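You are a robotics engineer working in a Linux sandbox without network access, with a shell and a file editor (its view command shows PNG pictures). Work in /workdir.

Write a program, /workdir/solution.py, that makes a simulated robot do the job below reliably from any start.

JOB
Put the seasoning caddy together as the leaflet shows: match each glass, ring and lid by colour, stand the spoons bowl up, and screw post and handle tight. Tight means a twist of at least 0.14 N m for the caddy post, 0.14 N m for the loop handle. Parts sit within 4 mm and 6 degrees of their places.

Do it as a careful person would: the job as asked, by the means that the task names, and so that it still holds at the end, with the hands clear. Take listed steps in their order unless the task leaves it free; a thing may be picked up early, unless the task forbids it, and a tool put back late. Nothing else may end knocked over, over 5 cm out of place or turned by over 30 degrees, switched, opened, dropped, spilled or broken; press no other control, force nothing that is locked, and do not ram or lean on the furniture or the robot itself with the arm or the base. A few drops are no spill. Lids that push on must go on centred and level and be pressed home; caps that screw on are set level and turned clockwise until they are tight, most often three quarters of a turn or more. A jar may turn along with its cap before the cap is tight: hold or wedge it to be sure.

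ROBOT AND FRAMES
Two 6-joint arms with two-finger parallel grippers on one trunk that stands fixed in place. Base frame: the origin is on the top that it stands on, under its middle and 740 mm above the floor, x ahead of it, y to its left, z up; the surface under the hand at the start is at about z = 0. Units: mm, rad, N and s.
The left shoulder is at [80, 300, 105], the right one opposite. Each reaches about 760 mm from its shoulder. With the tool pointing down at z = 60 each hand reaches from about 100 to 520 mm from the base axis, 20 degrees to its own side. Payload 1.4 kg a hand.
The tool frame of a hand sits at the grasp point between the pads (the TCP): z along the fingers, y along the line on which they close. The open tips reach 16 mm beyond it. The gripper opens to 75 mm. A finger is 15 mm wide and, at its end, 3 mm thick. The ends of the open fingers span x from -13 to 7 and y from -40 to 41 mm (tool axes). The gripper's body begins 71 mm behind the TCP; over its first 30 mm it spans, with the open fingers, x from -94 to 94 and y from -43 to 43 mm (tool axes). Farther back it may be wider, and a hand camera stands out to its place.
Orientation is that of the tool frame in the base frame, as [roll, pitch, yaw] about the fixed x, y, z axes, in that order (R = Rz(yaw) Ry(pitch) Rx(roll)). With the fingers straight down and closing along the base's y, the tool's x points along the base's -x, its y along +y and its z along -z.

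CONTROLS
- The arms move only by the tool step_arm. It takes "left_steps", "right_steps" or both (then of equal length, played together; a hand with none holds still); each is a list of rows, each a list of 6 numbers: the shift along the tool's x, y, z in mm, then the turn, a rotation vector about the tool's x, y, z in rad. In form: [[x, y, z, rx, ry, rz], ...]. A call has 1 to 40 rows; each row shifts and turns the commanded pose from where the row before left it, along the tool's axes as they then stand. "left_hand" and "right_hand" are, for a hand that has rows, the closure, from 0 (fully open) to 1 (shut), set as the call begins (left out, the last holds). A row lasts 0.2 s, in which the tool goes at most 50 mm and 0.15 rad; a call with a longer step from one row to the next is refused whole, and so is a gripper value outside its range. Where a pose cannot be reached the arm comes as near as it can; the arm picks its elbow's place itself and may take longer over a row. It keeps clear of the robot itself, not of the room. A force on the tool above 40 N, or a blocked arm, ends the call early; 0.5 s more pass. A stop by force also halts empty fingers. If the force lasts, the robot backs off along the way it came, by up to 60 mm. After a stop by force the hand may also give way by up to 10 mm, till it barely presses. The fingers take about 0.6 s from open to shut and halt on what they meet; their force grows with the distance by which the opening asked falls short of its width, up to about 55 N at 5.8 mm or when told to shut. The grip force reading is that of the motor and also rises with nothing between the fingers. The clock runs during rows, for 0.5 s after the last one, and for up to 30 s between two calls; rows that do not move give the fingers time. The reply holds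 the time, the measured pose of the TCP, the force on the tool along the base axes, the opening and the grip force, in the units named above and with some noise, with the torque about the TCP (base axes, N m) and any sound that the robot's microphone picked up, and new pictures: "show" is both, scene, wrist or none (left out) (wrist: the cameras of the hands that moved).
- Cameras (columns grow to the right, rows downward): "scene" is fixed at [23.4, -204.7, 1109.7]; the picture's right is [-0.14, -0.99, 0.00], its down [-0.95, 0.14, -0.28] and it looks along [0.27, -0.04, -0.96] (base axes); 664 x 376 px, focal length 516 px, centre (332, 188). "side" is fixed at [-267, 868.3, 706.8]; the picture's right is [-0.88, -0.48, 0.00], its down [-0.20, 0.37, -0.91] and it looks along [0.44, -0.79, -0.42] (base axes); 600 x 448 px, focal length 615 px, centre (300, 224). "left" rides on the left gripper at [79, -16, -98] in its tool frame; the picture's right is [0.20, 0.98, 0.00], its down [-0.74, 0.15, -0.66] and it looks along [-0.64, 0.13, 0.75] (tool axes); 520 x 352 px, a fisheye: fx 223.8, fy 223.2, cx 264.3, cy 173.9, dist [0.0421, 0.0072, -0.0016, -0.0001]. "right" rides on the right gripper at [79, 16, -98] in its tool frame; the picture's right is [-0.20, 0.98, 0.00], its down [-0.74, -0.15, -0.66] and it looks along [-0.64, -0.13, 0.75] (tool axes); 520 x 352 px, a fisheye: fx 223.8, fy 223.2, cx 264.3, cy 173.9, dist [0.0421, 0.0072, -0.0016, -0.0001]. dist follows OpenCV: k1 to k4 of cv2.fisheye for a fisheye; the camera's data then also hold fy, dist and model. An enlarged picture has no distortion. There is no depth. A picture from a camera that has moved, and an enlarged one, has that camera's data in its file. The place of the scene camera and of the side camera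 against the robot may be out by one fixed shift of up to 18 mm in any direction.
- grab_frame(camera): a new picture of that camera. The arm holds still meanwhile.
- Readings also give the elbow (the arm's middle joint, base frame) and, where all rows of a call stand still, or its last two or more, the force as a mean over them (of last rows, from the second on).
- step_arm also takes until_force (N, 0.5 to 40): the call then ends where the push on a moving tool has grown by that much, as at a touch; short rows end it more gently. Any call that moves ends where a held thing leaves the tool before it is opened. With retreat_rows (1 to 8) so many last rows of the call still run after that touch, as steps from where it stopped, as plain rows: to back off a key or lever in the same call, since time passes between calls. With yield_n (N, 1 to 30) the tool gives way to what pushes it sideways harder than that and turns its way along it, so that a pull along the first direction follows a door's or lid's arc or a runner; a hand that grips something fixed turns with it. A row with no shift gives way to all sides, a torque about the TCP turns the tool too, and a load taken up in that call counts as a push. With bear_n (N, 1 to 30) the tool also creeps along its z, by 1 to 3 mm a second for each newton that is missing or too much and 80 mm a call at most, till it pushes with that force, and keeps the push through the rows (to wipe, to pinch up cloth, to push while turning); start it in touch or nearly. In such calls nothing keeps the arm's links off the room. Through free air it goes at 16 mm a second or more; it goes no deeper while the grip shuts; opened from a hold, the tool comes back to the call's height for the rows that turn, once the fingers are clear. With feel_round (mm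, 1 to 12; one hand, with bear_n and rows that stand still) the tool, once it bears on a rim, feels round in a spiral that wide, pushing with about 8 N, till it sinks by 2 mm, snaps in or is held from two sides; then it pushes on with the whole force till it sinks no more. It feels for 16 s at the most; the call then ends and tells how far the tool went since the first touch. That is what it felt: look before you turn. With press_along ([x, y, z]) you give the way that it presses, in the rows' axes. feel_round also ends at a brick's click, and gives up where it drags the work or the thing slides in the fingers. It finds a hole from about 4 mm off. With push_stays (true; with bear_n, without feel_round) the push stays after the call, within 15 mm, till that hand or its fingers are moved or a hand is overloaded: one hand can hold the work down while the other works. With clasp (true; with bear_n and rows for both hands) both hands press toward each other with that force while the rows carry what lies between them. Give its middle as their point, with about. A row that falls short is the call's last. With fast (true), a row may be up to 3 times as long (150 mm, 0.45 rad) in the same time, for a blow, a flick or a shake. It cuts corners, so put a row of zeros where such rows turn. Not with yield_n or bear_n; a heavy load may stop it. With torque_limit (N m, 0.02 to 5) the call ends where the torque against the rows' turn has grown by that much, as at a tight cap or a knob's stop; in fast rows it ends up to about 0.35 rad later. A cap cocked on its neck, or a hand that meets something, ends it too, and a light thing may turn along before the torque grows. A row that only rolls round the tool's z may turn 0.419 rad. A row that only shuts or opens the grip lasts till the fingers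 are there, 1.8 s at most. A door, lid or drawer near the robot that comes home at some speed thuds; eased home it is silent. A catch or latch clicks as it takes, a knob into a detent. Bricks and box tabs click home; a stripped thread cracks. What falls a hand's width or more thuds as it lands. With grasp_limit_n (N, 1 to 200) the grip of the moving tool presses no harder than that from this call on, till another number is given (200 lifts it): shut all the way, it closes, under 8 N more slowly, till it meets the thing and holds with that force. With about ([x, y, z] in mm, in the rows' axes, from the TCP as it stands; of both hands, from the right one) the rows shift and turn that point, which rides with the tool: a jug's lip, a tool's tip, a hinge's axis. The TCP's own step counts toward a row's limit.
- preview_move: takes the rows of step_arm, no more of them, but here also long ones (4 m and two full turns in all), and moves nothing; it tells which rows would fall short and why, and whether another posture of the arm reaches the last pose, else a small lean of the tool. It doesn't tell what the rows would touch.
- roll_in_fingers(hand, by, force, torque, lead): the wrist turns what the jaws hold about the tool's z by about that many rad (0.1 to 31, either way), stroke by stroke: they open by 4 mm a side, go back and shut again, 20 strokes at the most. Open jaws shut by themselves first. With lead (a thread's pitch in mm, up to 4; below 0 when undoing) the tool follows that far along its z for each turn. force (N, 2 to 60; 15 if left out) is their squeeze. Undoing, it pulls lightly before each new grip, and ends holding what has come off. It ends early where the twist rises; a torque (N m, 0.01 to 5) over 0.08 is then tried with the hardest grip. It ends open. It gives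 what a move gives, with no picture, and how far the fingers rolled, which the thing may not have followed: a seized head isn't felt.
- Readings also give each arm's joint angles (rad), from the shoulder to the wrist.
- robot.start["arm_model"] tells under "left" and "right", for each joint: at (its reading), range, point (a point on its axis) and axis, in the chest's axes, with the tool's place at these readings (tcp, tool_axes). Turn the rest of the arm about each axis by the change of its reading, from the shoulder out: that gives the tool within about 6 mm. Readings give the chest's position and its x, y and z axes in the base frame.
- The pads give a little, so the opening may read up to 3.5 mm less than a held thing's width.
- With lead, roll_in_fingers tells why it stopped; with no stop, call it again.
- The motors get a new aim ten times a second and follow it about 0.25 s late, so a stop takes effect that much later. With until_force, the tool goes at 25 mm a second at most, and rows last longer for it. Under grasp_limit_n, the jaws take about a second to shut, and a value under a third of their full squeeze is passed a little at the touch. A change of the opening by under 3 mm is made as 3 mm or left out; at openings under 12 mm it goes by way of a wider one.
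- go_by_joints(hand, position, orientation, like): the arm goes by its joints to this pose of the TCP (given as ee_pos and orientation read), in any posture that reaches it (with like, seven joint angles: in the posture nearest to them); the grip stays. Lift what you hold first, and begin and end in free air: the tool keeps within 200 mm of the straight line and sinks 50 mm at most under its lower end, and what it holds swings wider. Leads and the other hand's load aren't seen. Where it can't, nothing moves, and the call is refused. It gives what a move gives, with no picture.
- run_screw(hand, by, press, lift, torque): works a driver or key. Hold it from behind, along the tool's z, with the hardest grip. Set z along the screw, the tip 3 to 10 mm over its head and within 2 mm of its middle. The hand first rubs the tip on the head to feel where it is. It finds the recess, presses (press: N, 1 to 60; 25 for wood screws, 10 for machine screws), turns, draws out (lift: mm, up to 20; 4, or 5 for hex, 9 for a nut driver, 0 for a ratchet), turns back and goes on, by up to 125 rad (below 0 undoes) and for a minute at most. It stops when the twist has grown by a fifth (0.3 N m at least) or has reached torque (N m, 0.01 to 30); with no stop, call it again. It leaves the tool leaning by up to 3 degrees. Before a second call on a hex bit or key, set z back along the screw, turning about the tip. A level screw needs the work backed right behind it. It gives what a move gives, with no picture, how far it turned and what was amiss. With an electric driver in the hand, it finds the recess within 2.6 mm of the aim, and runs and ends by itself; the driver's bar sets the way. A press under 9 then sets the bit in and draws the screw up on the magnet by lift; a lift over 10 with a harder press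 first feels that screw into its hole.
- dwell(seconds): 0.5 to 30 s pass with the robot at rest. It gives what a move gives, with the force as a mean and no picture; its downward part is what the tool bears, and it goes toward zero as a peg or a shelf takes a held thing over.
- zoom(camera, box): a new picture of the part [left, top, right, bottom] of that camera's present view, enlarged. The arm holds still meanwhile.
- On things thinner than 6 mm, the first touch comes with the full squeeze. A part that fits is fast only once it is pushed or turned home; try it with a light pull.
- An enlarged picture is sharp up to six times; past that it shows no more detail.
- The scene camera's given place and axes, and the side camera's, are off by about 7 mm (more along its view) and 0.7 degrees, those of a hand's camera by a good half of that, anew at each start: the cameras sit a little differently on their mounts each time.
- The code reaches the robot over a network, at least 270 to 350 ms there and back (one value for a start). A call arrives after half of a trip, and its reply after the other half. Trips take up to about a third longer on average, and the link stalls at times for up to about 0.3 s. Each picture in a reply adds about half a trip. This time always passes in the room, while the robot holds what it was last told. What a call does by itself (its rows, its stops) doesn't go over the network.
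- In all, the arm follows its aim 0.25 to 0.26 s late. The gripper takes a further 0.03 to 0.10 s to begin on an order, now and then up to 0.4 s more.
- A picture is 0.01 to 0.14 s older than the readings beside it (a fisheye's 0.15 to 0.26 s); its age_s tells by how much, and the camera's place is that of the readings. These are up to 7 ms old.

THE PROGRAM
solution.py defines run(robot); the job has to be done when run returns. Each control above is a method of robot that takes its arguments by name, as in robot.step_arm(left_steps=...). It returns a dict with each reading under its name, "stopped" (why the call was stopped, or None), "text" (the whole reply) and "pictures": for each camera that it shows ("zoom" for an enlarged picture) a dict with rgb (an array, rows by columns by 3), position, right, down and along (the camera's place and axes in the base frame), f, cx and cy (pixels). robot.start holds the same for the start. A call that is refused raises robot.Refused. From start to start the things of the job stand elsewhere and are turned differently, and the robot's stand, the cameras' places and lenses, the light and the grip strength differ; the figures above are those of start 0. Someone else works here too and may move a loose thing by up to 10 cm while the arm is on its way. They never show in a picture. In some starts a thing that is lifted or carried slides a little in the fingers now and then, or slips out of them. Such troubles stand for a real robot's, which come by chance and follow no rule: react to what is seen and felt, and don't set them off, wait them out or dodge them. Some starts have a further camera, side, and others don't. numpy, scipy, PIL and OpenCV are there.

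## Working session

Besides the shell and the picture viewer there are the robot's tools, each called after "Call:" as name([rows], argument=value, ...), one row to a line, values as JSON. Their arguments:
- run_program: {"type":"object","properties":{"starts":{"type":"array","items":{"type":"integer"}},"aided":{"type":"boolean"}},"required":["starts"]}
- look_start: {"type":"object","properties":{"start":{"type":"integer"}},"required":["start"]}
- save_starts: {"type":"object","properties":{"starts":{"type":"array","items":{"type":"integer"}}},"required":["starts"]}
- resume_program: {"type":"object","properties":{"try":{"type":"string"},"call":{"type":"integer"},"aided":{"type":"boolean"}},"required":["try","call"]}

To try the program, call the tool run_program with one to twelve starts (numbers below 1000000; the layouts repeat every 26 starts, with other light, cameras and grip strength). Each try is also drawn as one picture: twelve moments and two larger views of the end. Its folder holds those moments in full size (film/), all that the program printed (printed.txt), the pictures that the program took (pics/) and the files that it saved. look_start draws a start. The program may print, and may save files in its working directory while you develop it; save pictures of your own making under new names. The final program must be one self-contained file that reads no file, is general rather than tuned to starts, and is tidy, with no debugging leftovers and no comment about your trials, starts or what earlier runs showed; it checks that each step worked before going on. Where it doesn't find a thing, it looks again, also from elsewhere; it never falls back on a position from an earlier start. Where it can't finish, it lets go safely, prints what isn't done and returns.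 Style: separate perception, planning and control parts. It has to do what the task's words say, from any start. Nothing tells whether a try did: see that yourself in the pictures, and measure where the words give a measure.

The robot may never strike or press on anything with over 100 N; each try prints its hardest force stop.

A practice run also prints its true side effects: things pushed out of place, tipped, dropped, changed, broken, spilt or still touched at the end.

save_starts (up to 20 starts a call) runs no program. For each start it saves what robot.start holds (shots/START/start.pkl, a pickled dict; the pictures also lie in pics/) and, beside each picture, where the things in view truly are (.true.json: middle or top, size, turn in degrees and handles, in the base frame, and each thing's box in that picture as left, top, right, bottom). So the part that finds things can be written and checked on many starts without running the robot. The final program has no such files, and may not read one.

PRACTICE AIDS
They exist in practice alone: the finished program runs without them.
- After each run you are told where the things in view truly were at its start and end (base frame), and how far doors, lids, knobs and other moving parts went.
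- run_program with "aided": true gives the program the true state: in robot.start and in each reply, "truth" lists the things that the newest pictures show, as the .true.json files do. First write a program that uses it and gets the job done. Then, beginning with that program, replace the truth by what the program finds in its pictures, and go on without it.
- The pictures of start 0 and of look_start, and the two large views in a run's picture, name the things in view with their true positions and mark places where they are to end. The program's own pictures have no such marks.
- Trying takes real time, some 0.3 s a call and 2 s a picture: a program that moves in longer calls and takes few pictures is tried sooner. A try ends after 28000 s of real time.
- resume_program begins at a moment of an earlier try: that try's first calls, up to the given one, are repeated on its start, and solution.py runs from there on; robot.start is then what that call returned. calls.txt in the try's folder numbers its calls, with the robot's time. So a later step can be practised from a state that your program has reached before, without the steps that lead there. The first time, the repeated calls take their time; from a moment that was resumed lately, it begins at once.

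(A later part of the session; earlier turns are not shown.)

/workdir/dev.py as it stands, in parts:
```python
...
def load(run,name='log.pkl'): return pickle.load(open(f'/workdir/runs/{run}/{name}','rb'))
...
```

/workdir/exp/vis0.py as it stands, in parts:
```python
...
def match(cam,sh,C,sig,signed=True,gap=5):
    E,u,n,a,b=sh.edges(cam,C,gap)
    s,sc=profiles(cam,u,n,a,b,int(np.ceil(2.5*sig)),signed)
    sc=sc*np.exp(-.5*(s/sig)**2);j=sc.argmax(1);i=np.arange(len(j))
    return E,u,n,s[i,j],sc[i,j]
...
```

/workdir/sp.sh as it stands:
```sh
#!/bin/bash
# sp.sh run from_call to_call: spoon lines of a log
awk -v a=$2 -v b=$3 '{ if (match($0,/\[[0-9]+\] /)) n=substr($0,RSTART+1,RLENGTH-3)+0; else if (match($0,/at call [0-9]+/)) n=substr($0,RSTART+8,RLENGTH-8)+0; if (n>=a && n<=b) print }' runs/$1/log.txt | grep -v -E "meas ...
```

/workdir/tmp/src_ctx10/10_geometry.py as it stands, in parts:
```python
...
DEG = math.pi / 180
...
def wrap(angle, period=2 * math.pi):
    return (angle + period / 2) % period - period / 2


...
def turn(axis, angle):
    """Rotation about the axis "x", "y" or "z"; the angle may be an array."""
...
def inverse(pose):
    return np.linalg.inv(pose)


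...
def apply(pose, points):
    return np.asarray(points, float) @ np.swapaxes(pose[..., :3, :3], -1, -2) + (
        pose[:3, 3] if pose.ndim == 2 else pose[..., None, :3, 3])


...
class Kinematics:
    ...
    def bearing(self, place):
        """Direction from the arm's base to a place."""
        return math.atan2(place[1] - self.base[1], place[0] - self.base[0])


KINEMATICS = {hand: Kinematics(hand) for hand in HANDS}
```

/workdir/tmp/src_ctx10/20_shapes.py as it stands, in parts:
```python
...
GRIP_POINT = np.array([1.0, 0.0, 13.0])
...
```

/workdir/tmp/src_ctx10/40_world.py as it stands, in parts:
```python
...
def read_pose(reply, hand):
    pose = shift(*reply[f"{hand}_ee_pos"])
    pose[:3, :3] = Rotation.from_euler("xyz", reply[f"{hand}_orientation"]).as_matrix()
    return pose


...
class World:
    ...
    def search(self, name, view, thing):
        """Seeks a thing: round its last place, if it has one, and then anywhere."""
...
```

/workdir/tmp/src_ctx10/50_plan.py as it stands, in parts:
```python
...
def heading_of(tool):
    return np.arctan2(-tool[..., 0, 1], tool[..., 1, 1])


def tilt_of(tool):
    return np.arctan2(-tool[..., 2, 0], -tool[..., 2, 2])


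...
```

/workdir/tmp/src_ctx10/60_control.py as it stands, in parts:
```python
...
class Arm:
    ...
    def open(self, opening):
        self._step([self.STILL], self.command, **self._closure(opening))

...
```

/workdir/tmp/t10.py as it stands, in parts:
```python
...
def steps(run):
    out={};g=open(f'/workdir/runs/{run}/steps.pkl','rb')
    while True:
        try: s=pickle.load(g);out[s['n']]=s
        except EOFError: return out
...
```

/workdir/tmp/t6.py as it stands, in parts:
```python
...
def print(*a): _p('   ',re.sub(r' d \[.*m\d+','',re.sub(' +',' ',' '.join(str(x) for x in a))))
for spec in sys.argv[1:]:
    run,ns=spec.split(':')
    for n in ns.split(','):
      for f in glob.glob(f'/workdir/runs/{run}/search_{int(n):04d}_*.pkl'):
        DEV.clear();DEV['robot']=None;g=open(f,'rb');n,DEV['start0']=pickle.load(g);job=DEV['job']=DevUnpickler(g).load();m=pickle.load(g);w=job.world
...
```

```bash
cd /workdir && cat tmp/t23.py; echo ----; cat tmp/t20.py; echo ----; python3 tmp/t20.py 2>&1 | tail -60 | cut -c1-170
```

```text
exec(open('tmp/t21.py').read().split("def one")[0])
BLEND=0
def one(c):
    view,others=setup(c);tool=inverse(c['mount']);local=inverse(tool)@c['ref'];pinch=apply(local,[0,0,65])
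    e=visible_edges(view,SPOON,c['ref'],others);end=e.points[:,2]<1.4
    if end.sum()<1 or (e.outer[end]==WOOD).any(): return None
    carry=adjoint(inverse(local)@shift(*pinch));mk=lambda v:carry@np.diag(np.square(v))@carry.T
    out=[]
    for sw,slide in ((0,0),(4,0),(-4,0),(-8,0),(0,2),(0,4),(0,6),(4,-4)):
        exp=tool@shift(*pinch)@turn('y',sw*DEG)@shift(*-pinch)@local@shift(z=slide)
        sight,dist=np.r_[inverse(exp)[:3,3],0,0,0],norm(exp[:3,3])
        cov=mk([.5,.15,.4,.25*DEG,.7*DEG,0])+spread(0,yaw=1.5*DEG)+0.003**2*np.outer(sight,sight)+spread(0.0007*dist,slant=.001*DEG*dist)
        extra=mk([.8,.1,1.2,.3*DEG,1.5*DEG,0])+spread(0,yaw=.5*DEG)
        fits=[]
        for a,t in itertools.product((0,3,-3,6,-6,9,-9),(0,-2.5,-5,2.5)):
            fit=fit_shape(view,SPOON,tool@shift(*pinch)@turn('y',a*DEG)@shift(*-pinch)@inverse(tool)@exp@shift(z=t),cov,others)
            if fit.information is None: fits.append((0,0,9,0,0,0));continue
            def weigh(C):
                pull=fit.pull+fit.information@step_between(exp,fit.pose);after=np.linalg.inv(np.linalg.inv(C)+fit.information)
                return after@pull,.5*(pull@after@pull-np.linalg.slogdet(np.eye(6)+C@fit.information)[1])
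            size=max(World.DISTURBANCES,key=lambda k:k[1]+weigh(cov+k[0]**2*extra)[1])[0]
            fits.append((fit.quality,fit.merit,norm((inverse(c['ref'])@exp@twist(weigh(cov+size**2*extra)[0]))[:2,3]),*ENDS))
        out.append(fits)
    return out,'wood' if (e.outer[end]==WOOD).any() else 'close' if c['after'] or c['first'] else 'wide',c['run'][5:]+':%d'%c['n']
if __name__=='__main__':
    with Pool(2) as p: R=[r for r in p.map(one,cs,1) if r]
    pickle.dump(R,open('tmp/t23.pkl','wb'))
----
import re,glob,numpy as np,math
np.set_printoptions(precision=1,suppress=True)
rows=[]
for run in sorted(glob.glob('runs/02[7-9]*')+glob.glob('runs/03*')):
    tr={int(l.split()[0]):l for l in open(run+'/trace.txt')}
    feeds=[n for n,l in tr.items() if "'until_force': 5}" in l]
    L=open(run+'/log.txt').read().split('\n');ev={};n=0
    for l in L:
        m=re.search(r'\[(\d+)\] ',l)
        if m: n=int(m.group(1))
        e=ev.setdefault(n,{})
        m=re.search(r'measure \w+ (spoon \d|ring frame).* T\[([^]]*)\] y(-?\d+) t(\d+)',l)
        if m: e['spoon' if 'spoon' in m.group(1) else 'frame']=(np.array(m.group(2).split(),float),int(m.group(3)),int(m.group(4)))
        m=re.match(r'offset \[([^]]*)\] slant ([\d.]+)',l)
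        if m: e['off']=np.array(m.group(1).split(),float)
        if 'JOLTED' in l: e['jolt']=True
    for f in feeds:
        a,b=ev.get(f-1,{}),ev.get(f+1,{})
        if 'spoon' not in a or 'frame' not in a or 'off' not in b or 'spoon' not in b: continue
        c,y,_=a['frame'];tubes=[c[:2]+64*np.array([math.cos(t),math.sin(t)]) for t in np.radians(y+np.arange(4)*90)]
        t=min(tubes,key=lambda t:np.linalg.norm(t-a['spoon'][0][:2]));h=math.radians(a['spoon'][1]);R=np.array([[math.cos(h),math.sin(h)],[-math.sin(h),math.cos(h)]])
        if a['spoon'][2]>2: continue
        print(run[5:],f,'JOLT' if b.get('jolt') else 'in  ','true',R@(a['spoon'][0][:2]-t),R@(b['spoon'][0][:2]-t),'t',a['spoon'][2],b['spoon'][2],'est',R@a['off'][:2],R@b['off'][:2],'z %.0f %.0f'%(a['off'][2],b['off'][2]))
----
028_start26 561 in   true [-3.1  2.2] [-2.2  1.6] t 2 2 est [0.3 0.8] [0.6 0.6] z 41 22
028_start26 583 in   true [-5.2  1.4] [-2.   0.9] t 2 2 est [-0.3 -0. ] [ 2.1 -0.5] z 39 21
028_start26 607 in   true [-2.9  2.8] [-1.4  1.5] t 1 2 est [-0.4  0.9] [ 1.1 -0.1] z 40 21
028_start29 593 in   true [-1.3  1.1] [-0.   0.6] t 1 1 est [-0.6  0.4] [ 0.6 -0. ] z 44 17
028_start29 622 JOLT true [-2.9  1.5] [-2.1  0.9] t 2 3 est [-0.8  0.4] [-0.2  0.2] z 43 33
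028_start29 634 in   true [2.1 1.5] [1.5 0.7] t 1 1 est [-0.3  1. ] [1.5 0.4] z 42 16
028_start29 674 in   true [1.6 2.1] [0.8 1.5] t 1 1 est [-1.2  1.7] [1.7 0.7] z 39 19
028_start29 694 in   true [-2.5  0.4] [-2.2  1.4] t 2 2 est [-0.4 -0.4] [0.2 0.1] z 38 23
028_start37 516 in   true [-1.7 -0.1] [-1.1  0.7] t 1 2 est [-0.2 -0.5] [1.1 0.2] z 40 17
028_start37 537 in   true [-2.3 -1.6] [-2.6 -0.7] t 1 3 est [-0.5 -1. ] [-1.5 -0.7] z 35 18
028_start37 565 JOLT true [-0.4  0.9] [0.6 1. ] t 1 1 est [-0.3  2. ] [0.3 1.3] z 40 33
028_start37 581 JOLT true [-4.3 -0.4] [-3.3 -0.3] t 1 1 est [-1.3  0.7] [-3.8  0.5] z 38 34
028_start37 593 in   true [ 2.7 -0.9] [ 0.7 -0.1] t 1 1 est [-0.3 -0.2] [0.7 0.4] z 39 19
028_start37 612 JOLT true [-1.1 -1.2] [-1.9 -0. ] t 1 1 est [-1.  -0.1] [-1.8  1.1] z 40 34
028_start37 629 JOLT true [-4.8  1.4] [-4.8  1.4] t 1 1 est [-1.5  1.4] [-4.6  2.8] z 39 34
028_start37 645 in   true [ 1.  -0.5] [ 0.  -0.4] t 1 1 est [-0.8  1.6] [0.5 0.5] z 40 20
028_start38 539 in   true [ 1.9 -0. ] [1.3 0.8] t 1 1 est [ 0.4 -0.3] [-0.7 -0.2] z 37 17
028_start38 566 JOLT true [-0.7  1.8] [0.7 2.1] t 2 1 est [-0.1  0.5] [1.4 1.3] z 38 33
028_start38 574 JOLT true [3.2 0.5] [ 1.3 -0.7] t 1 1 est [1.  0.2] [ 2.  -0.7] z 38 33
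028_start38 586 in   true [-3.4  1.2] [-0.9 -0.4] t 1 1 est [-0.9  0.5] [-0.1 -1.3] z 36 19
028_start38 606 in   true [0.4 0.4] [1.  1.2] t 0 0 est [0.3 0. ] [0.9 1.5] z 37 14
028_start38 632 in   true [0.3 0.4] [ 0.9 -0.3] t 0 1 est [ 0.3 -0.3] [ 1.1 -0.2] z 37 20
029_start27 713 in   true [1.4 1.6] [1.4 1.6] t 1 0 est [-0.7  1.2] [-0.7  1.1] z 38 19
029_start27 739 in   true [-0.3  0.9] [-0.3  0.9] t 0 0 est [0.2 0.6] [-0.1  0.4] z 40 18
029_start27 762 in   true [-1.3  0.1] [-0.6  0.8] t 0 0 est [ 0.  -0.7] [0.2 0.3] z 38 19
029_start31 601 JOLT true [2.5 0.4] [2.7 1.4] t 1 1 est [ 1.2 -0.8] [1.3 0.6] z 38 34
029_start31 617 JOLT true [ 6.8 -3.5] [ 6.2 -1.3] t 1 1 est [ 2.6 -4.3] [ 5.9 -2.5] z 42 34
029_start31 632 in   true [0.5 0.8] [ 0.3 -0.2] t 1 1 est [ 2.6 -0.7] [-0.2 -1.1] z 39 20
029_start31 679 in   true [-2.2  0.8] [-1.3  0.5] t 1 1 est [-0.2 -0.1] [ 0.5 -0.2] z 37 18
029_start31 705 in   true [0.4 0.1] [ 0.8 -0.8] t 0 0 est [-0.2  0.2] [ 8.2 -1.7] z 39 14
029_start31 763 JOLT true [ 1.1 -5. ] [ 1. -4.] t 2 2 est [ 0.5 -0.2] [ 1.3 -0.8] z 38 35
029_start31 772 in   true [-0.9  1.8] [1.  2.1] t 2 2 est [-0.5  0.7] [1.3 4.1] z 38 24
029_start32 644 in   true [1.7 0.5] [0.7 0.4] t 1 1 est [0.2 0.7] [-0.9  0.6] z 37 15
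029_start32 705 in   true [-0.6  1.3] [0.1 0.5] t 1 1 est [0.6 0.5] [1.3 0.2] z 38 23
029_start35 661 in   true [-0.3  0.3] [-0.3  0.3] t 1 1 est [-0.1  0. ] [ 2.8 -0.1] z 37 18
029_start35 712 in   true [-1.9  0.9] [-0.7  1.6] t 1 1 est [-0.2  0. ] [0.6 0.1] z 35 19
030_start28 614 in   true [-0.8  0.5] [-0.8  0.5] t 1 1 est [ 0.9 -0.2] [-0.2 -0.9] z 39 15
030_start28 701 in   true [-4.4  1.2] [-0.9  0.2] t 1 0 est [-1.   0.5] [-0.7 -0.1] z 37 20
030_start28 756 in   true [ 1.1 -0.7] [-0.9  0.4] t 1 1 est [1.2 0.1] [-1.1  0.4] z 38 22
030_start30 604 JOLT true [-0.5 -1.8] [-0.1 -0.5] t 0 0 est [-0.4 -2.3] [-0.2 -1. ] z 36 33
030_start30 620 JOLT true [ 2.6 -1.2] [ 2.1 -0.3] t 1 1 est [-0.1 -1.3] [ 2.1 -0.4] z 40 34
030_start30 636 in   true [-2.8  0.3] [-0.6  0.4] t 1 0 est [-0.3  0.1] [ 0.1 -0.5] z 41 23
030_start30 716 in   true [ 1.3 -0.6] [0.3 0.4] t 0 0 est [ 0.5 -0.9] [ 0.3 -0.2] z 40 22
030_start30 782 JOLT true [-5.  -3.4] [ 2.  -6.5] t 1 2 est [ 0.3 -0.7] [12.1 -6.4] z 40 34
030_start30 791 JOLT true [ 2.1 -2.3] [ 9.1 -6.7] t 0 2 est [ 0.6 -0.3] [16.6 -7.4] z 35 35
030_start30 800 JOLT true [-8.5 -2.4] [-3.1 -7. ] t 1 1 est [ 0.9 -0.5] [ 8.2 -7.1] z 36 36
030_start30 809 JOLT true [-3.6 -3.4] [ 2.6 -7.3] t 2 3 est [-0.7 -0.9] [12.5 -8.6] z 37 36
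030_start30 825 JOLT true [ 2.  -3.7] [ 6.7 -7.6] t 0 1 est [ 3.4 -1.4] [12.8 -8.3] z 35 36
030_start30 842 JOLT true [-4.3 -2.6] [-0.4 -7.1] t 1 2 est [ 0.5 -0.9] [ 8.5 -8.5] z 38 36
030_start30 856 JOLT true [ 4.2 -1.8] [ 9.5 -7.8] t 1 3 est [0.3 0.2] [16.3 -9.3] z 37 34
030_start30 865 JOLT true [-6.4 -1.7] [-2.6 -7.7] t 1 4 est [-0.4 -0. ] [ 1.2 -9. ] z 36 36
030_start30 881 JOLT true [-0.7 -3.6] [-0.9 -5.8] t 1 1 est [ 0.5 -1.2] [ 2.8 -4.4] z 37 36
030_start30 898 JOLT true [ 1.5 -3.8] [ 2.2 -5.7] t 0 1 est [-1.2 -1. ] [ 3.6 -4.5] z 36 36
030_start33 483 in   true [1.7 2.9] [2.7 0.9] t 1 2 est [0.6 3.1] [2.  0.8] z 35 19
030_start33 503 in   true [-1.6  0.1] [-1.6  1.1] t 1 1 est [ 0.2 -0.9] [0.1 0.1] z 39 17
030_start33 538 JOLT true [2.7 0.9] [1.7 0.9] t 0 0 est [0.2 0.6] [2.8 0.6] z 41 35
030_start33 552 in   true [-3.4 -0. ] [-1.3  0.9] t 1 1 est [ 0.1 -0.4] [-0.8  0.5] z 39 18
030_start33 572 in   true [-0.8  0.8] [-1.7  1.2] t 1 1 est [ 0.5 -0.2] [ 0.3 -0.1] z 38 19
030_start36 700 in   true [ 2.3 -0.4] [ 0.9 -0. ] t 1 1 est [ 0.8 -0.6] [-0.2 -0.3] z 40 17
030_start36 745 in   true [0.1 0.5] [0.1 0.5] t 1 1 est [-0.  -0.9] [ 0.3 -0.8] z 38 20
```

```bash
cd /workdir && sed -n 336,347p src/50_plan.py; cat tmp/ck.py; cat tmp/t6.py
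```

```text
        """The best way to take a part at this pose so that the same hand can bring it to a seat,
        or None. Ways that were tried before are shunned."""
        part, goal, best = step.part, seat.pose(), None
        obstacles, righting = self.obstacles(part), slant_of(pose) - slant_of(goal)
        grips = [grip for grip in step.grips(pose) if grip.square or abs(righting) < 30 * DEG]
        for hand, grip in itertools.product(HANDS, grips):
            source, target = grip.place(pose), grip.place(goal)
            headings, ends = grip.headings(pose), self.headings(hand, target)
            headings = self.headings(hand, source) if headings is None else headings
            lifts = np.linspace(0, min(grip.overhang(part, pose) + 12, 40), 3)
            own = [(part.shape, pose)] if grip.square else []
            taking = self.stances(hand, source, headings, grip.pick_opening, lifts, obstacles, own, lenient)
import os;os.environ['OMP_NUM_THREADS']=os.environ['OPENBLAS_NUM_THREADS']='1'
exec(open('dev.py').read())
_p=print
exec(open('devhooks.py').read());print=_p
def loadck(f):
    DEV.clear();DEV['robot']=None;g=open(f,'rb');n,DEV['start0']=pickle.load(g);DEV['job']=DevUnpickler(g).load();return DEV['job']
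"""replay saved searches: t6.py run:n,n ... ; draws tmp/v*.jpg"""
exec(open('tmp/ck.py').read())
import re
def print(*a): _p('   ',re.sub(r' d \[.*m\d+','',re.sub(' +',' ',' '.join(str(x) for x in a))))
for spec in sys.argv[1:]:
    run,ns=spec.split(':')
    for n in ns.split(','):
      for f in glob.glob(f'/workdir/runs/{run}/search_{int(n):04d}_*.pkl'):
        DEV.clear();DEV['robot']=None;g=open(f,'rb');n,DEV['start0']=pickle.load(g);job=DEV['job']=DevUnpickler(g).load();m=pickle.load(g);w=job.world
        DEV['robot']=type('R',(),dict(n=n,truth=m['truth']))();th=[t for t in w.things if t.name==m['thing']][0]
        for t in w.things: t.__dict__.setdefault('dropped',t is th)
        for t in w.things: t.__dict__.setdefault('colour',.45 if 'lid' in t.name else .2);t.__dict__.setdefault('home',None)
        if th.home is None:
            if th in w.spoons: th.home=w.rack,shift(RACK_HOLES[w.spoons.index(th)],0,RACK_FLOOR)@turn('z',math.pi/2)
            if th is w.post: th.home=w.stand,shift(-math.copysign(STAND_PLACE,w.stand.pose[0,0]),0,STAND_TOP)
        w.small_parts=[w.post,w.handle,*w.spoons]
        for t in w.glasses.values(): t.lying=88*DEG
        for t in w.lids.values(): t.lying=138*DEG
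        v=View(cv2.imdecode(m['png'],1),Lens(**m['lens']),m['table'],w.cameras[m['name']].pose[2,:3])
        os.chdir('/workdir/tmp');w.search(m['name'],v,th);os.chdir('/workdir')
```

```bash
cd /workdir && cat > tmp/t25.py <<'E'
exec(open('tmp/ck.py').read())
import re,glob
np.set_printoptions(precision=1,suppress=True)
out=[]
for run in sorted(glob.glob('runs/02[7-9]*')+glob.glob('runs/03*')):
    if '030_start30' in run: continue
    st=[];g=open(run+'/steps.pkl','rb')
    while True:
        try: st.append(pickle.load(g))
        except EOFError: break
    ev={};n=0
    for l in open(run+'/log.txt'):
        m=re.search(r'\[(\d+)\] ',l)
        if m: n=int(m.group(1))
        e=ev.setdefault(n,{})
        m=re.match(r'offset \[([^]]*)\] slant ([\d.]+)',l)
        if m: e['off']=np.array(m.group(1).split(),float)
        if 'JOLTED' in l: e['jolt']=True
    k=0
    for a,b in zip(st,st[1:]):
        if b['kw'].get('until_force')!=5 or b['kw'].get('may_stop'): continue
        f=b['n'];h=b['hand'];A,B=read_pose(a['reply'],h),read_pose(b['reply'],h)
        ea,eb=ev.get(f-1,{}),ev.get(f+1,{})
        if 'off' not in ea or 'off' not in eb or ea['off'][2]<30 or b['reply'][h+'_opening']>10: continue
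        R=turn('z',heading_of(A))[:3,:3].T;tipl=inverse(A)@np.r_[apply(A,GRIP_POINT)-[0,0,65],1]
        d=R@((B@tipl)[:3]-(A@tipl)[:3]);rad=wrap(KINEMATICS[h].bearing(A[:3,3])-heading_of(A))/DEG
        j=eb.get('jolt',False)
        if '027' not in run: print(run[5:],f,'try',k,'JOLT' if j else 'in  ','drift',d,'est',R@ea['off'],R@eb['off'],'tilt %.0f rad %.0f'%(tilt_of(A)/DEG,rad),'F',R@np.array(b['reply'][h+'_contact_force']))
        out.append((k,j,*d,*(R@ea['off']),*(R@eb['off'])));k=k+1 if j else 0
o=np.array(out)
for j in (0,1):
    s=o[(o[:,0]==0)&(o[:,1]==j)];print('first tries jolt',j,len(s),np.median(s[:,2:],0),s[:,2:].std(0))
E
python3 tmp/t25.py | sed -E 's/ +/ /g' | cut -c1-150
```

```text
028_start26 536 try 0 in drift [ 0.4 -2. -17.4] est [ 1.2 1.4 40.5] [ 1.9 -0.2 23.4] tilt 40 rad -54 F [ 0.7 -0.8 0.8]
028_start26 561 try 0 in drift [ 0.6 -0.1 -19. ] est [ 0.3 0.8 40.6] [ 0.6 0.6 22.1] tilt 36 rad 2 F [0.7 0.6 0.8]
028_start26 583 try 0 in drift [ 2.5 -0.2 -18.1] est [-0.3 -0. 39.1] [ 2.2 -0.3 21.4] tilt 25 rad -9 F [ 0.6 -0.6 0.2]
028_start26 607 try 0 in drift [ 2.1 -1. -19.2] est [-0.5 0.9 39.6] [ 1.1 -0.1 20.7] tilt 30 rad -7 F [ 0.7 -0.2 2. ]
028_start29 593 try 0 in drift [ 0.8 -0.7 -27.3] est [-0.6 0.5 44.4] [ 0.6 -0.1 17.3] tilt 34 rad -32 F [ 1.3 -1. -0.5]
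028_start29 622 try 0 JOLT drift [ 0.9 -1. -10.7] est [-0.8 0.4 43.4] [-0.2 0.2 32.8] tilt 28 rad 13 F [ 0. -0.3 -0.9]
028_start29 634 try 1 in drift [ -0.9 -0.5 -25.3] est [-0.3 1. 41.7] [ 1.5 0.4 16.4] tilt 31 rad 13 F [ 1. 0.2 -0.1]
028_start29 657 try 0 JOLT drift [ 0.2 0.6 -6.4] est [-0.4 1. 40.9] [-0.2 1.4 34.3] tilt 22 rad -19 F [-0.6 0.4 -0.1]
028_start29 674 try 1 in drift [ -0.1 -0.3 -19.4] est [-1.3 1.7 38.8] [ 1.7 0.7 19.1] tilt 26 rad -17 F [-0.9 -0.2 0. ]
028_start29 694 try 0 in drift [ 0.6 0.6 -15.6] est [-0.4 -0.4 38.3] [ 0.2 0.1 22.8] tilt 31 rad 35 F [0.6 0.4 0.9]
028_start37 516 try 0 in drift [ -1.3 -0.3 -23.2] est [ 0.1 0.6 40. ] [-1.1 -0.5 16.7] tilt 34 rad 39 F [0.2 0.8 0. ]
028_start37 537 try 0 in drift [ 1.1 -0.2 -16.5] est [ 0.4 1. 34.9] [ 1.5 0.8 18.2] tilt 27 rad -23 F [ 0.2 -0.3 0.6]
028_start37 565 try 0 JOLT drift [-0.2 1.5 -6.8] est [ 0.2 -2. 39.7] [-0.4 -1.2 33.2] tilt 25 rad -25 F [ 0.1 0.2 -0.4]
028_start37 581 try 1 JOLT drift [-0.3 0.4 -4.7] est [ 1.2 -0.8 38.4] [ 3.7 -0.7 33.9] tilt 25 rad -26 F [0.3 0.2 0.1]
028_start37 593 try 2 in drift [ 2.2 -0.8 -19.9] est [ 0.3 0.1 38.8] [-0.7 -0.4 19.2] tilt 25 rad -27 F [1.3 0.3 0.5]
028_start37 612 try 0 JOLT drift [ 0.9 -1. -6.3] est [ 0.9 0.4 40.1] [ 2. -0.6 33.6] tilt 34 rad -37 F [-1. 0.9 0.2]
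028_start37 629 try 1 JOLT drift [ 0.7 -0.2 -4.2] est [ 1.8 -1. 38.5] [ 5.2 -1.6 33.9] tilt 34 rad -37 F [ 1.1 0.5 -0.8]
028_start37 645 try 2 in drift [ 1.6 0.7 -19.4] est [ 1.2 -1.3 39.6] [-0.3 -0.6 20.3] tilt 34 rad -37 F [-0.6 -0.2 0.5]
028_start38 539 try 0 in drift [ -1.1 0.1 -19.5] est [ 0.3 -0.4 36.6] [-0.7 0. 17.4] tilt 33 rad -41 F [-0.1 -1.2 0.8]
028_start38 566 try 0 JOLT drift [ 1.6 0.6 -5. ] est [-0.1 0.5 37.8] [ 1.3 1.4 33.1] tilt 31 rad 17 F [ 0.4 -0.5 0. ]
028_start38 574 try 1 JOLT drift [-1.9 -0.8 -5.3] est [ 0.9 0.3 37.7] [ 2. -0.6 32.5] tilt 32 rad 17 F [-1.1 -1. -0.2]
028_start38 586 try 2 in drift [ 4.4 -1.9 -16.5] est [-0.9 0.4 35.9] [ 0. -1.3 19.5] tilt 32 rad 17 F [0.1 0.3 0.9]
028_start38 606 try 0 in drift [ 0.3 1.1 -19.9] est [ 0.3 -0.1 37.2] [ 1.3 1.1 13.8] tilt 11 rad 59 F [0.7 0.9 0.9]
028_start38 632 try 0 in drift [ 0.8 0.3 -17.5] est [ 0.4 -0.3 36.8] [ 1.1 -0.1 19.5] tilt 26 rad -0 F [ 0.8 -0.1 0. ]
029_start27 653 try 0 in drift [ 2.7 -0.5 -20.6] est [-0.6 -0.1 39.9] [ 2.2 -0.2 19. ] tilt 23 rad 21 F [ 0.1 -0.5 0.3]
029_start27 713 try 0 in drift [ -0.2 -0.3 -19.1] est [-0.9 1. 38.2] [-0.9 0.9 19. ] tilt 21 rad -47 F [ 0.2 -0.4 0.3]
029_start27 739 try 0 in drift [ -0.4 -0. -21.9] est [ 0.1 0.6 39.8] [-0.1 0.4 17.9] tilt 21 rad 37 F [0.5 0.1 0.2]
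029_start27 762 try 0 in drift [ 0.4 0.9 -18.4] est [ 0.1 -0.7 37.6] [ 0.2 0.3 19.5] tilt 15 rad 3 F [ 1.2 -0.4 -0.1]
029_start31 601 try 0 JOLT drift [-0.7 1.2 -3.7] est [ 1.3 -0.5 37.7] [ 1.1 0.9 33.9] tilt 32 rad -62 F [-1.1 0.2 0. ]
029_start31 617 try 1 JOLT drift [-0.5 2.3 -8.4] est [ 3.4 -3.7 42.2] [ 6.3 -1.3 33.8] tilt 33 rad -62 F [-0.9 1.2 -0.9]
029_start31 632 try 2 in drift [ -0.1 -1.3 -18.6] est [ 2.6 -0.1 38.8] [ 0. -1.1 20.2] tilt 34 rad -62 F [0.6 0.2 0.8]
029_start31 679 try 0 in drift [ 0.7 0.1 -19.2] est [-0.2 -0.1 36.9] [ 0.5 -0.2 17.7] tilt 22 rad 22 F [1.8 1.2 0.2]
029_start31 697 try 0 JOLT drift [-0.4 -1. -5.1] est [-1. -0. 37.7] [-1.8 -1. 32.8] tilt 4 rad 49 F [-0. -0.7 0.2]
029_start31 705 try 1 in drift [ -0.5 -0.3 -20. ] est [-0.2 0.2 39. ] [ 8.2 -1.9 13.5] tilt 7 rad 48 F [0.8 0.8 0.5]
029_start31 754 try 0 JOLT drift [-2.1 1.9 -4.1] est [ 0.8 0.7 38. ] [-2.2 1.9 34. ] tilt -41 rad 105 F [ 0.2 0.6 -0.6]
029_start31 763 try 1 JOLT drift [-4.1 0.1 -2.5] est [ 0.4 0.4 37.6] [ 1.1 1.1 34.9] tilt -41 rad 104 F [-0.1 -0.9 -0.2]
029_start31 772 try 2 in drift [ 1.2 3.1 -15. ] est [-0.8 -0.3 38.5] [-3.6 2.4 24.1] tilt -42 rad 105 F [-0.1 0.6 -0.3]
029_start32 644 try 0 in drift [ -0.3 -0.4 -22.7] est [ 0.2 0.7 37.2] [-0.9 0.5 14.5] tilt 36 rad 58 F [0.7 2.7 0.9]
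029_start32 705 try 0 in drift [ 0.5 0.4 -15.3] est [ 0.5 0.5 37.9] [ 1.2 0.3 22.9] tilt 26 rad -2 F [0.2 0.5 0.1]
029_start32 730 try 0 JOLT drift [ 0.6 0.9 -5.4] est [ 0.4 0.9 39.2] [-2.9 0.3 33.8] tilt 13 rad -11 F [0.3 0.3 0.4]
029_start32 741 try 1 JOLT drift [ 1.6 -0.6 -8.5] est [ 0.3 0.9 39.6] [ 8.7 -0.5 30.5] tilt 12 rad -12 F [-0.1 0.4 -0.7]
029_start32 756 try 2 JOLT drift [ 0.8 0. -2.4] est [-0.3 1.9 40.9] [-2.6 1.6 38.2] tilt 8 rad -13 F [0.2 0.4 0.6]
029_start32 768 try 3 in drift [ 0.6 -1.2 -19.5] est [ 0.8 0.7 38.8] [ 6. -0.9 19.1] tilt 10 rad -14 F [ 1.4 -1. 1.2]
029_start35 591 try 0 in drift [ 2.6 -1. -16.9] est [-0.6 0.8 36.4] [ 1.7 -0.1 19.2] tilt 29 rad 33 F [0.8 0.3 0.2]
029_start35 611 try 0 JOLT drift [-0.4 -0.4 -5.9] est [ 0.6 -0.6 40.3] [ 0.2 -0.8 34.9] tilt 26 rad 21 F [ 0.2 -0.5 0.7]
029_start35 628 try 1 in drift [ 0.7 0.1 -17.9] est [ 1.9 -0.3 39.1] [ 6. -0.3 21.5] tilt 22 rad 22 F [ 0.1 -0. -0.1]
029_start35 652 try 0 JOLT drift [-0.7 -0.6 -4.5] est [ 0.9 0.6 37.8] [ 0.8 -0.2 33.6] tilt 18 rad 55 F [-1.1 0. -1.2]
029_start35 661 try 1 in drift [ -0.4 0.1 -18.8] est [-0.1 0. 37.3] [ 2.8 -0. 18.4] tilt 22 rad 56 F [ 0.3 -0.3 0.3]
029_start35 712 try 0 in drift [ -0.1 -1.2 -16.4] est [ 0.1 0.2 35.5] [-0. -0.6 19.1] tilt 54 rad 13 F [-0.2 -0.1 0. ]
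030_start28 508 try 0 JOLT drift [-1.2 -0.4 -5.7] est [-0.8 0.5 40.5] [-2.2 0. 35. ] tilt 24 rad 37 F [-1. -0. -0.5]
030_start28 517 try 1 JOLT drift [-0.5 -1.7 -4.8] est [ 0.6 0.6 41.9] [ 3.2 -1.4 37. ] tilt 27 rad 34 F [-1.3 -1.4 -0.8]
030_start28 528 try 2 JOLT drift [-0.1 -0.7 -3.8] est [-0.2 -0.8 39.3] [-3.6 -1.2 35.4] tilt 29 rad 34 F [-1.8 0.2 -1.1]
030_start28 536 try 3 JOLT drift [ 2.8 -0.7 1.6] est [-0.8 0.2 35.7] [ 7.6 -0.5 37.5] tilt 28 rad 34 F [0.1 0.3 0.1]
030_start28 545 try 4 JOLT drift [-0.4 -0.2 -2.3] est [ 0.7 -0.5 34.9] [-4.9 -1.1 32.8] tilt 34 rad 35 F [ 0.7 -0.3 0.1]
030_start28 554 try 5 JOLT drift [ 0. 0.2 -3.9] est [ 1. 0.5 38.2] [ 1.2 0.2 34.4] tilt 36 rad 49 F [-0.1 -0.9 -0.7]
030_start28 562 try 6 in drift [ 0.7 0.8 -14.7] est [ 0.6 -0.5 35.2] [ 4.2 -0.1 21.2] tilt 34 rad 51 F [0.8 0.8 2.7]
030_start28 614 try 0 in drift [ -1.1 -0.2 -24. ] est [ 0.9 -0.3 39.2] [-0.4 -0.8 15. ] tilt 37 rad 39 F [0.6 2. 0.7]
030_start28 643 try 0 JOLT drift [-0.7 0.4 -8.3] est [-1.2 0.1 42.9] [-2.1 0.5 34.2] tilt 15 rad -12 F [ 0.8 -0.9 0.5]
030_start28 677 try 1 JOLT drift [-1.6 -0. 1.5] est [-0.2 -0.2 36.7] [-2.3 0.1 38.4] tilt 11 rad -8 F [-2.3 0.4 -0.2]
030_start28 693 try 2 JOLT drift [ 2.3 -0.8 -4.8] est [-7.1 -0.1 38.9] [-2.3 -0.1 33.8] tilt 14 rad -8 F [ 1.4 -0.8 3. ]
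030_start28 701 try 3 in drift [ 3.5 -0.8 -16.9] est [-1. 0.3 37.2] [-0.7 -0.2 19.9] tilt 21 rad -7 F [0.4 1. 0.3]
030_start28 756 try 0 in drift [ 2.9 0.6 -16.4] est [-1.2 -0.5 37.8] [ 1.2 -0. 21.6] tilt 26 rad 4 F [ 0.2 -0.4 -0.7]
030_start33 483 try 0 in drift [ 1.2 -2.3 -16.6] est [ 0.6 3.1 35. ] [ 2. 0.8 18.5] tilt 40 rad -52 F [ 0.8 -1.3 -0.7]
030_start33 503 try 0 in drift [ 0.3 0.9 -22.3] est [ 0.3 -0.9 39.4] [ 0.1 0.1 17.1] tilt 41 rad 49 F [-0.6 -0.4 0.1]
030_start33 527 try 0 JOLT drift [ 0.7 -0.2 -3.9] est [ 0.1 -0.7 37.8] [ 0.6 -0.4 33.8] tilt 21 rad 38 F [-1.2 -0.2 -0.3]
030_start33 538 try 1 JOLT drift [-0.2 0. -6.1] est [ 0.1 0.7 40.8] [ 2.8 0.7 35.2] tilt 24 rad 38 F [ 0.1 -0.8 -0.6]
030_start33 552 try 2 in drift [ 1.5 1.5 -21.3] est [ 0.2 -0.4 38.7] [-0.8 0.5 17.8] tilt 24 rad 39 F [0.5 2. 0.2]
030_start33 572 try 0 in drift [ -0. 0.2 -18.5] est [ 0.5 -0.2 38. ] [ 0.3 -0.1 19.1] tilt 30 rad 26 F [0.6 0.2 0.9]
030_start36 700 try 0 in drift [ -1.1 0.4 -22.5] est [ 0.9 -0.6 39.7] [-0.2 -0.4 17.1] tilt 29 rad -14 F [ 0.6 -1.3 0.3]
030_start36 745 try 0 in drift [ 0.2 -1. -18.2] est [ 0.1 -0.9 37.7] [ 0.4 -0.8 19.9] tilt 32 rad -20 F [0.5 0.6 1.1]
first tries jolt 0 38 [ 0.6 -0.1 -18.1 0.3 0.3 38.4 0.5 0.1 19.3] [1.6 0.7 5.9 2.8 0.8 1.9 3.1 0.6 6. ]
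first tries jolt 1 14 [-0.3 0.1 -5.6 0.2 0.4 39.5 -0.2 0.1 33.8] [0.9 0.9 1.8 0.8 0.8 1.9 1.5 0.9 0.6]
```

```bash
cd /workdir && W=170 ./sp.sh 030_start36 746 800 | head -60; ls runs/030_start36 | grep -E "search|ck_" | tr '\n' ' '
```

```text
 [746] right spoon 1: q 0.84 d [-0. 0.4 0.9] [-0.2 0.4 0.1] m2 slant 0.3 T[266 32 98] y84 t1 err[-2.7 6.7 -0.]
 [749] right spoon 1: q 0.67 0.69 d [-0.1 -0.6 0.3] [-0.6 0.5 5.9] m0 slant 1.1 T[267 31 78] y84 t0 err[-3.6 6.5 -0.]
== checkpoint 14 spoon 2 at call 749, clock 1850.1, real 2682
pick spoon 4 right [0 0 65] 8.7 80 40 8.0
 [752] right spoon 4: NO q 0.02 0.10 d [1. 15.3 14.3] [-2.3 22.4 3.] m18 slant 14.8 T[267 31 78] y84 t0 err[-9.4 -28.4 231.6]
Trouble: the spoon 4 is not seen where it should be.
 [761] scene spoon 2: q 0.90 d [-0.3 -0. -0.8] [0.1 -0.4 0.] m0 slant 90.9 T[293 -366 4] y95 t90 err[6.8 6.2 0.2]
 [764] right spoon 4: NO q 0.14 0.15 d [-0.5 -7.7 -5.5] [0.5 5.6 -2.5] m4 slant 19.4 T[295 -426 36] y70 t90 err[-234.1 -107.7 237.1]
 [770] scene spoon 2: q 0.93 d [-0.2 -0. -0.8] [0.1 -0.4 0.1] m0 slant 90.9 T[293 -366 4] y95 t90 err[6.8 6.2 0.1]
 [770] search scene spoon 4: NO q … d [-0.2 -0.1 0.1] [0. -0.2 0.] m0 slant 19.4 T[295 -426 36] y70 t90 err[-234.1 -107.7 237.1]
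 [776] scene spoon 2: q 0.87 d [-0.3 -0.1 -0.8] [0.1 -0.3 0.] m0 slant 90.9 T[293 -366 4] y95 t90 err[6.7 6.2 0.1]
 [776] search scene spoon 4: NO q … d [-0.6 2.5 -0.7] [4.2 -0.4 -8.3] m3 slant 19.4 T[295 -426 36] y70 t90 err[-234.1 -107.7 237.1]
 [777] right stand: NO q 0.12 0.15 d [-3.2 -1.5 -0.5] [0. 0.1 -3.6] m1 slant 0.3 
 [777] right spoon 2: q 0.64 0.75 d [-0.7 -8.6 -0.9] [-1.2 -4.9 -0.8] m1 slant 90.0 T[293 -366 4] y95 t90 err[6.2 3.2 -0.1]
 [777] search right spoon 4: NO q … d [-0.5 0.3 -0.2] [-0.3 -0.4 -0.] m0 slant 19.6 T[295 -426 36] y70 t90 err[-233. -107. 237.8]
 [784] scene spoon 2: q 0.90 d [0.5 7.6 -0.4] [-3. 3.9 -0.1] m18 slant 88.4 T[293 -366 4] y95 t90 err[7.1 5.7 -0.2]
 [784] search scene spoon 4: NO q … d [2.1 29. -7.3] [0.1 -15.2 0.] m10 slant 19.5 T[295 -426 36] y70 t90 err[-232.9 -106.9 237.8]
 [785] left spoon 2: q 0.74 0.72 d [0.4 0.1 -0.4] [0.2 -0. -0.] m0 slant 88.4 T[293 -366 4] y95 t90 err[7.2 5.7 -0.4]
 [785] search left spoon 4: NO q 0.00 d [0. -0. -0.] [0. -0. -0.] m0 slant 19.5 T[295 -426 36] y70 t90 err[-232.9 -106.9 237.8]
 [793] scene spoon 2: q 0.94 d [-0. 0.6 0.5] [-1.2 -0.2 -0.1] m1 slant 87.9 T[293 -366 4] y95 t90 err[7.1 6. -0.3]
 [793] search scene spoon 4: NO q … d [-0.8 3.1 -1.5] [4.4 -1.7 -9.7] m4 slant 19.5 T[295 -426 36] y70 t90 err[-232.9 -106.9 237.8]
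 [794] right spoon 2: hid q 0.00 d [-0. -0. 0.] [-0. -0. -0.] m0 slant 87.9 T[293 -366 4] y95 t90 err[7. 6.2 -0.3]
 [794] search right spoon 4: NO q … d [2.4 15.1 -6.7] [-1.4 -9.4 -5.] m8 slant 19.4 T[295 -426 36] y70 t90 err[-232.8 -107.5 237.1]
ck_0009.pkl ck_0021.pkl ck_0063.pkl ck_0113.pkl ck_0127.pkl ck_0180.pkl ck_0195.pkl ck_0253.pkl ck_0272.pkl ck_0293.pkl ck_0307.pkl ck_0341.pkl ck_0354.pkl ck_0390.pkl ck_0404.pkl ck_0442.pkl ck_0464.pkl ck_0477.pkl ck_0513.pkl ck_0526.pkl ck_0683.pkl ck_0704.pkl ck_0716.pkl ck_0749.pkl ck_0941.pkl search_0030_ringframe.pkl search_0033_ringframe.pkl search_0036_ringframe.pkl search_0037_ringframe.pkl search_0040_ringframe.pkl search_0082_post.pkl search_0085_post.pkl search_0136_redglass.pkl search_0139_redglass.pkl search_0205_greenglass.pkl search_0208_greenglass.pkl search_0316_redlid.pkl search_0319_redlid.pkl search_0364_greenlid.pkl search_0367_greenlid.pkl search_0414_whitelid.pkl search_0417_whitelid.pkl search_0486_loophandle.pkl search_0489_loophandle.pkl search_0536_spoon4.pkl search_0539_spoon4.pkl search_0540_spoon4.pkl search_0546_spoon4.pkl search_0551_spoon4.pkl search_0554_spoon4.pkl search_0555_spoon4.pkl search_0561_spoon4.pkl search_0563_spoon4.pkl search_0564_spoon4.pkl search_0566_spoon4.pkl search_0567_spoon4.pkl search_0575_spoon4.pkl search_0577_spoon4.pkl search_0578_spoon4.pkl search_0580_spoon4.pkl search_0581_spoon4.pkl search_0587_spoon4.pkl search_0589_spoon4.pkl search_0590_spoon4.pkl search_0599_spoon4.pkl search_0601_spoon4.pkl search_0602_spoon4.pkl search_0604_spoon4.pkl search_0605_spoon4.pkl search_0611_spoon4.pkl search_0613_spoon4.pkl search_0614_spoon4.pkl search_0623_spoon4.pkl search_0625_spoon4.pkl search_0626_spoon4.pkl search_0632_spoon4.pkl search_0638_spoon4.pkl search_0640_spoon4.pkl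 search_0641_spoon4.pkl search_0650_spoon4.pkl search_0655_spoon4.pkl search_0661_spoon4.pkl search_0663_spoon4.pkl search_0664_spoon4.pkl search_0725_spoon2.pkl search_0728_spoon2.pkl search_0770_spoon4.pkl search_0776_spoon4.pkl search_0777_spoon4.pkl search_0784_spoon4.pkl search_0785_spoon4.pkl search_0793_spoon4.pkl search_0794_spoon4.pkl search_0803_spoon4.pkl search_0804_spoon4.pkl search_0812_spoon4.pkl search_0813_spoon4.pkl search_0821_spoon4.pkl search_0822_spoon4.pkl search_0831_spoon4.pkl search_0833_spoon4.pkl search_0834_spoon4.pkl search_0840_spoon4.pkl search_0846_spoon4.pkl search_0848_spoon4.pkl search_0849_spoon4.pkl search_0858_spoon4.pkl search_0863_spoon4.pkl search_0865_spoon4.pkl search_0866_spoon4.pkl search_0875_spoon4.pkl search_0877_spoon4.pkl search_0878_spoon4.pkl search_0880_spoon4.pkl search_0881_spoon4.pkl search_0887_spoon4.pkl search_0889_spoon4.pkl search_0890_spoon4.pkl search_0892_spoon4.pkl search_0893_spoon4.pkl search_0901_spoon4.pkl search_0903_spoon4.pkl search_0904_spoon4.pkl search_0906_spoon4.pkl search_0907_spoon4.pkl search_0913_spoon4.pkl search_0915_spoon4.pkl search_0916_spoon4.pkl search_0925_spoon4.pkl search_0927_spoon4.pkl search_0928_spoon4.pkl search_0934_spoon4.pkl search_0936_spoon4.pkl search_0937_spoon4.pkl 
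```

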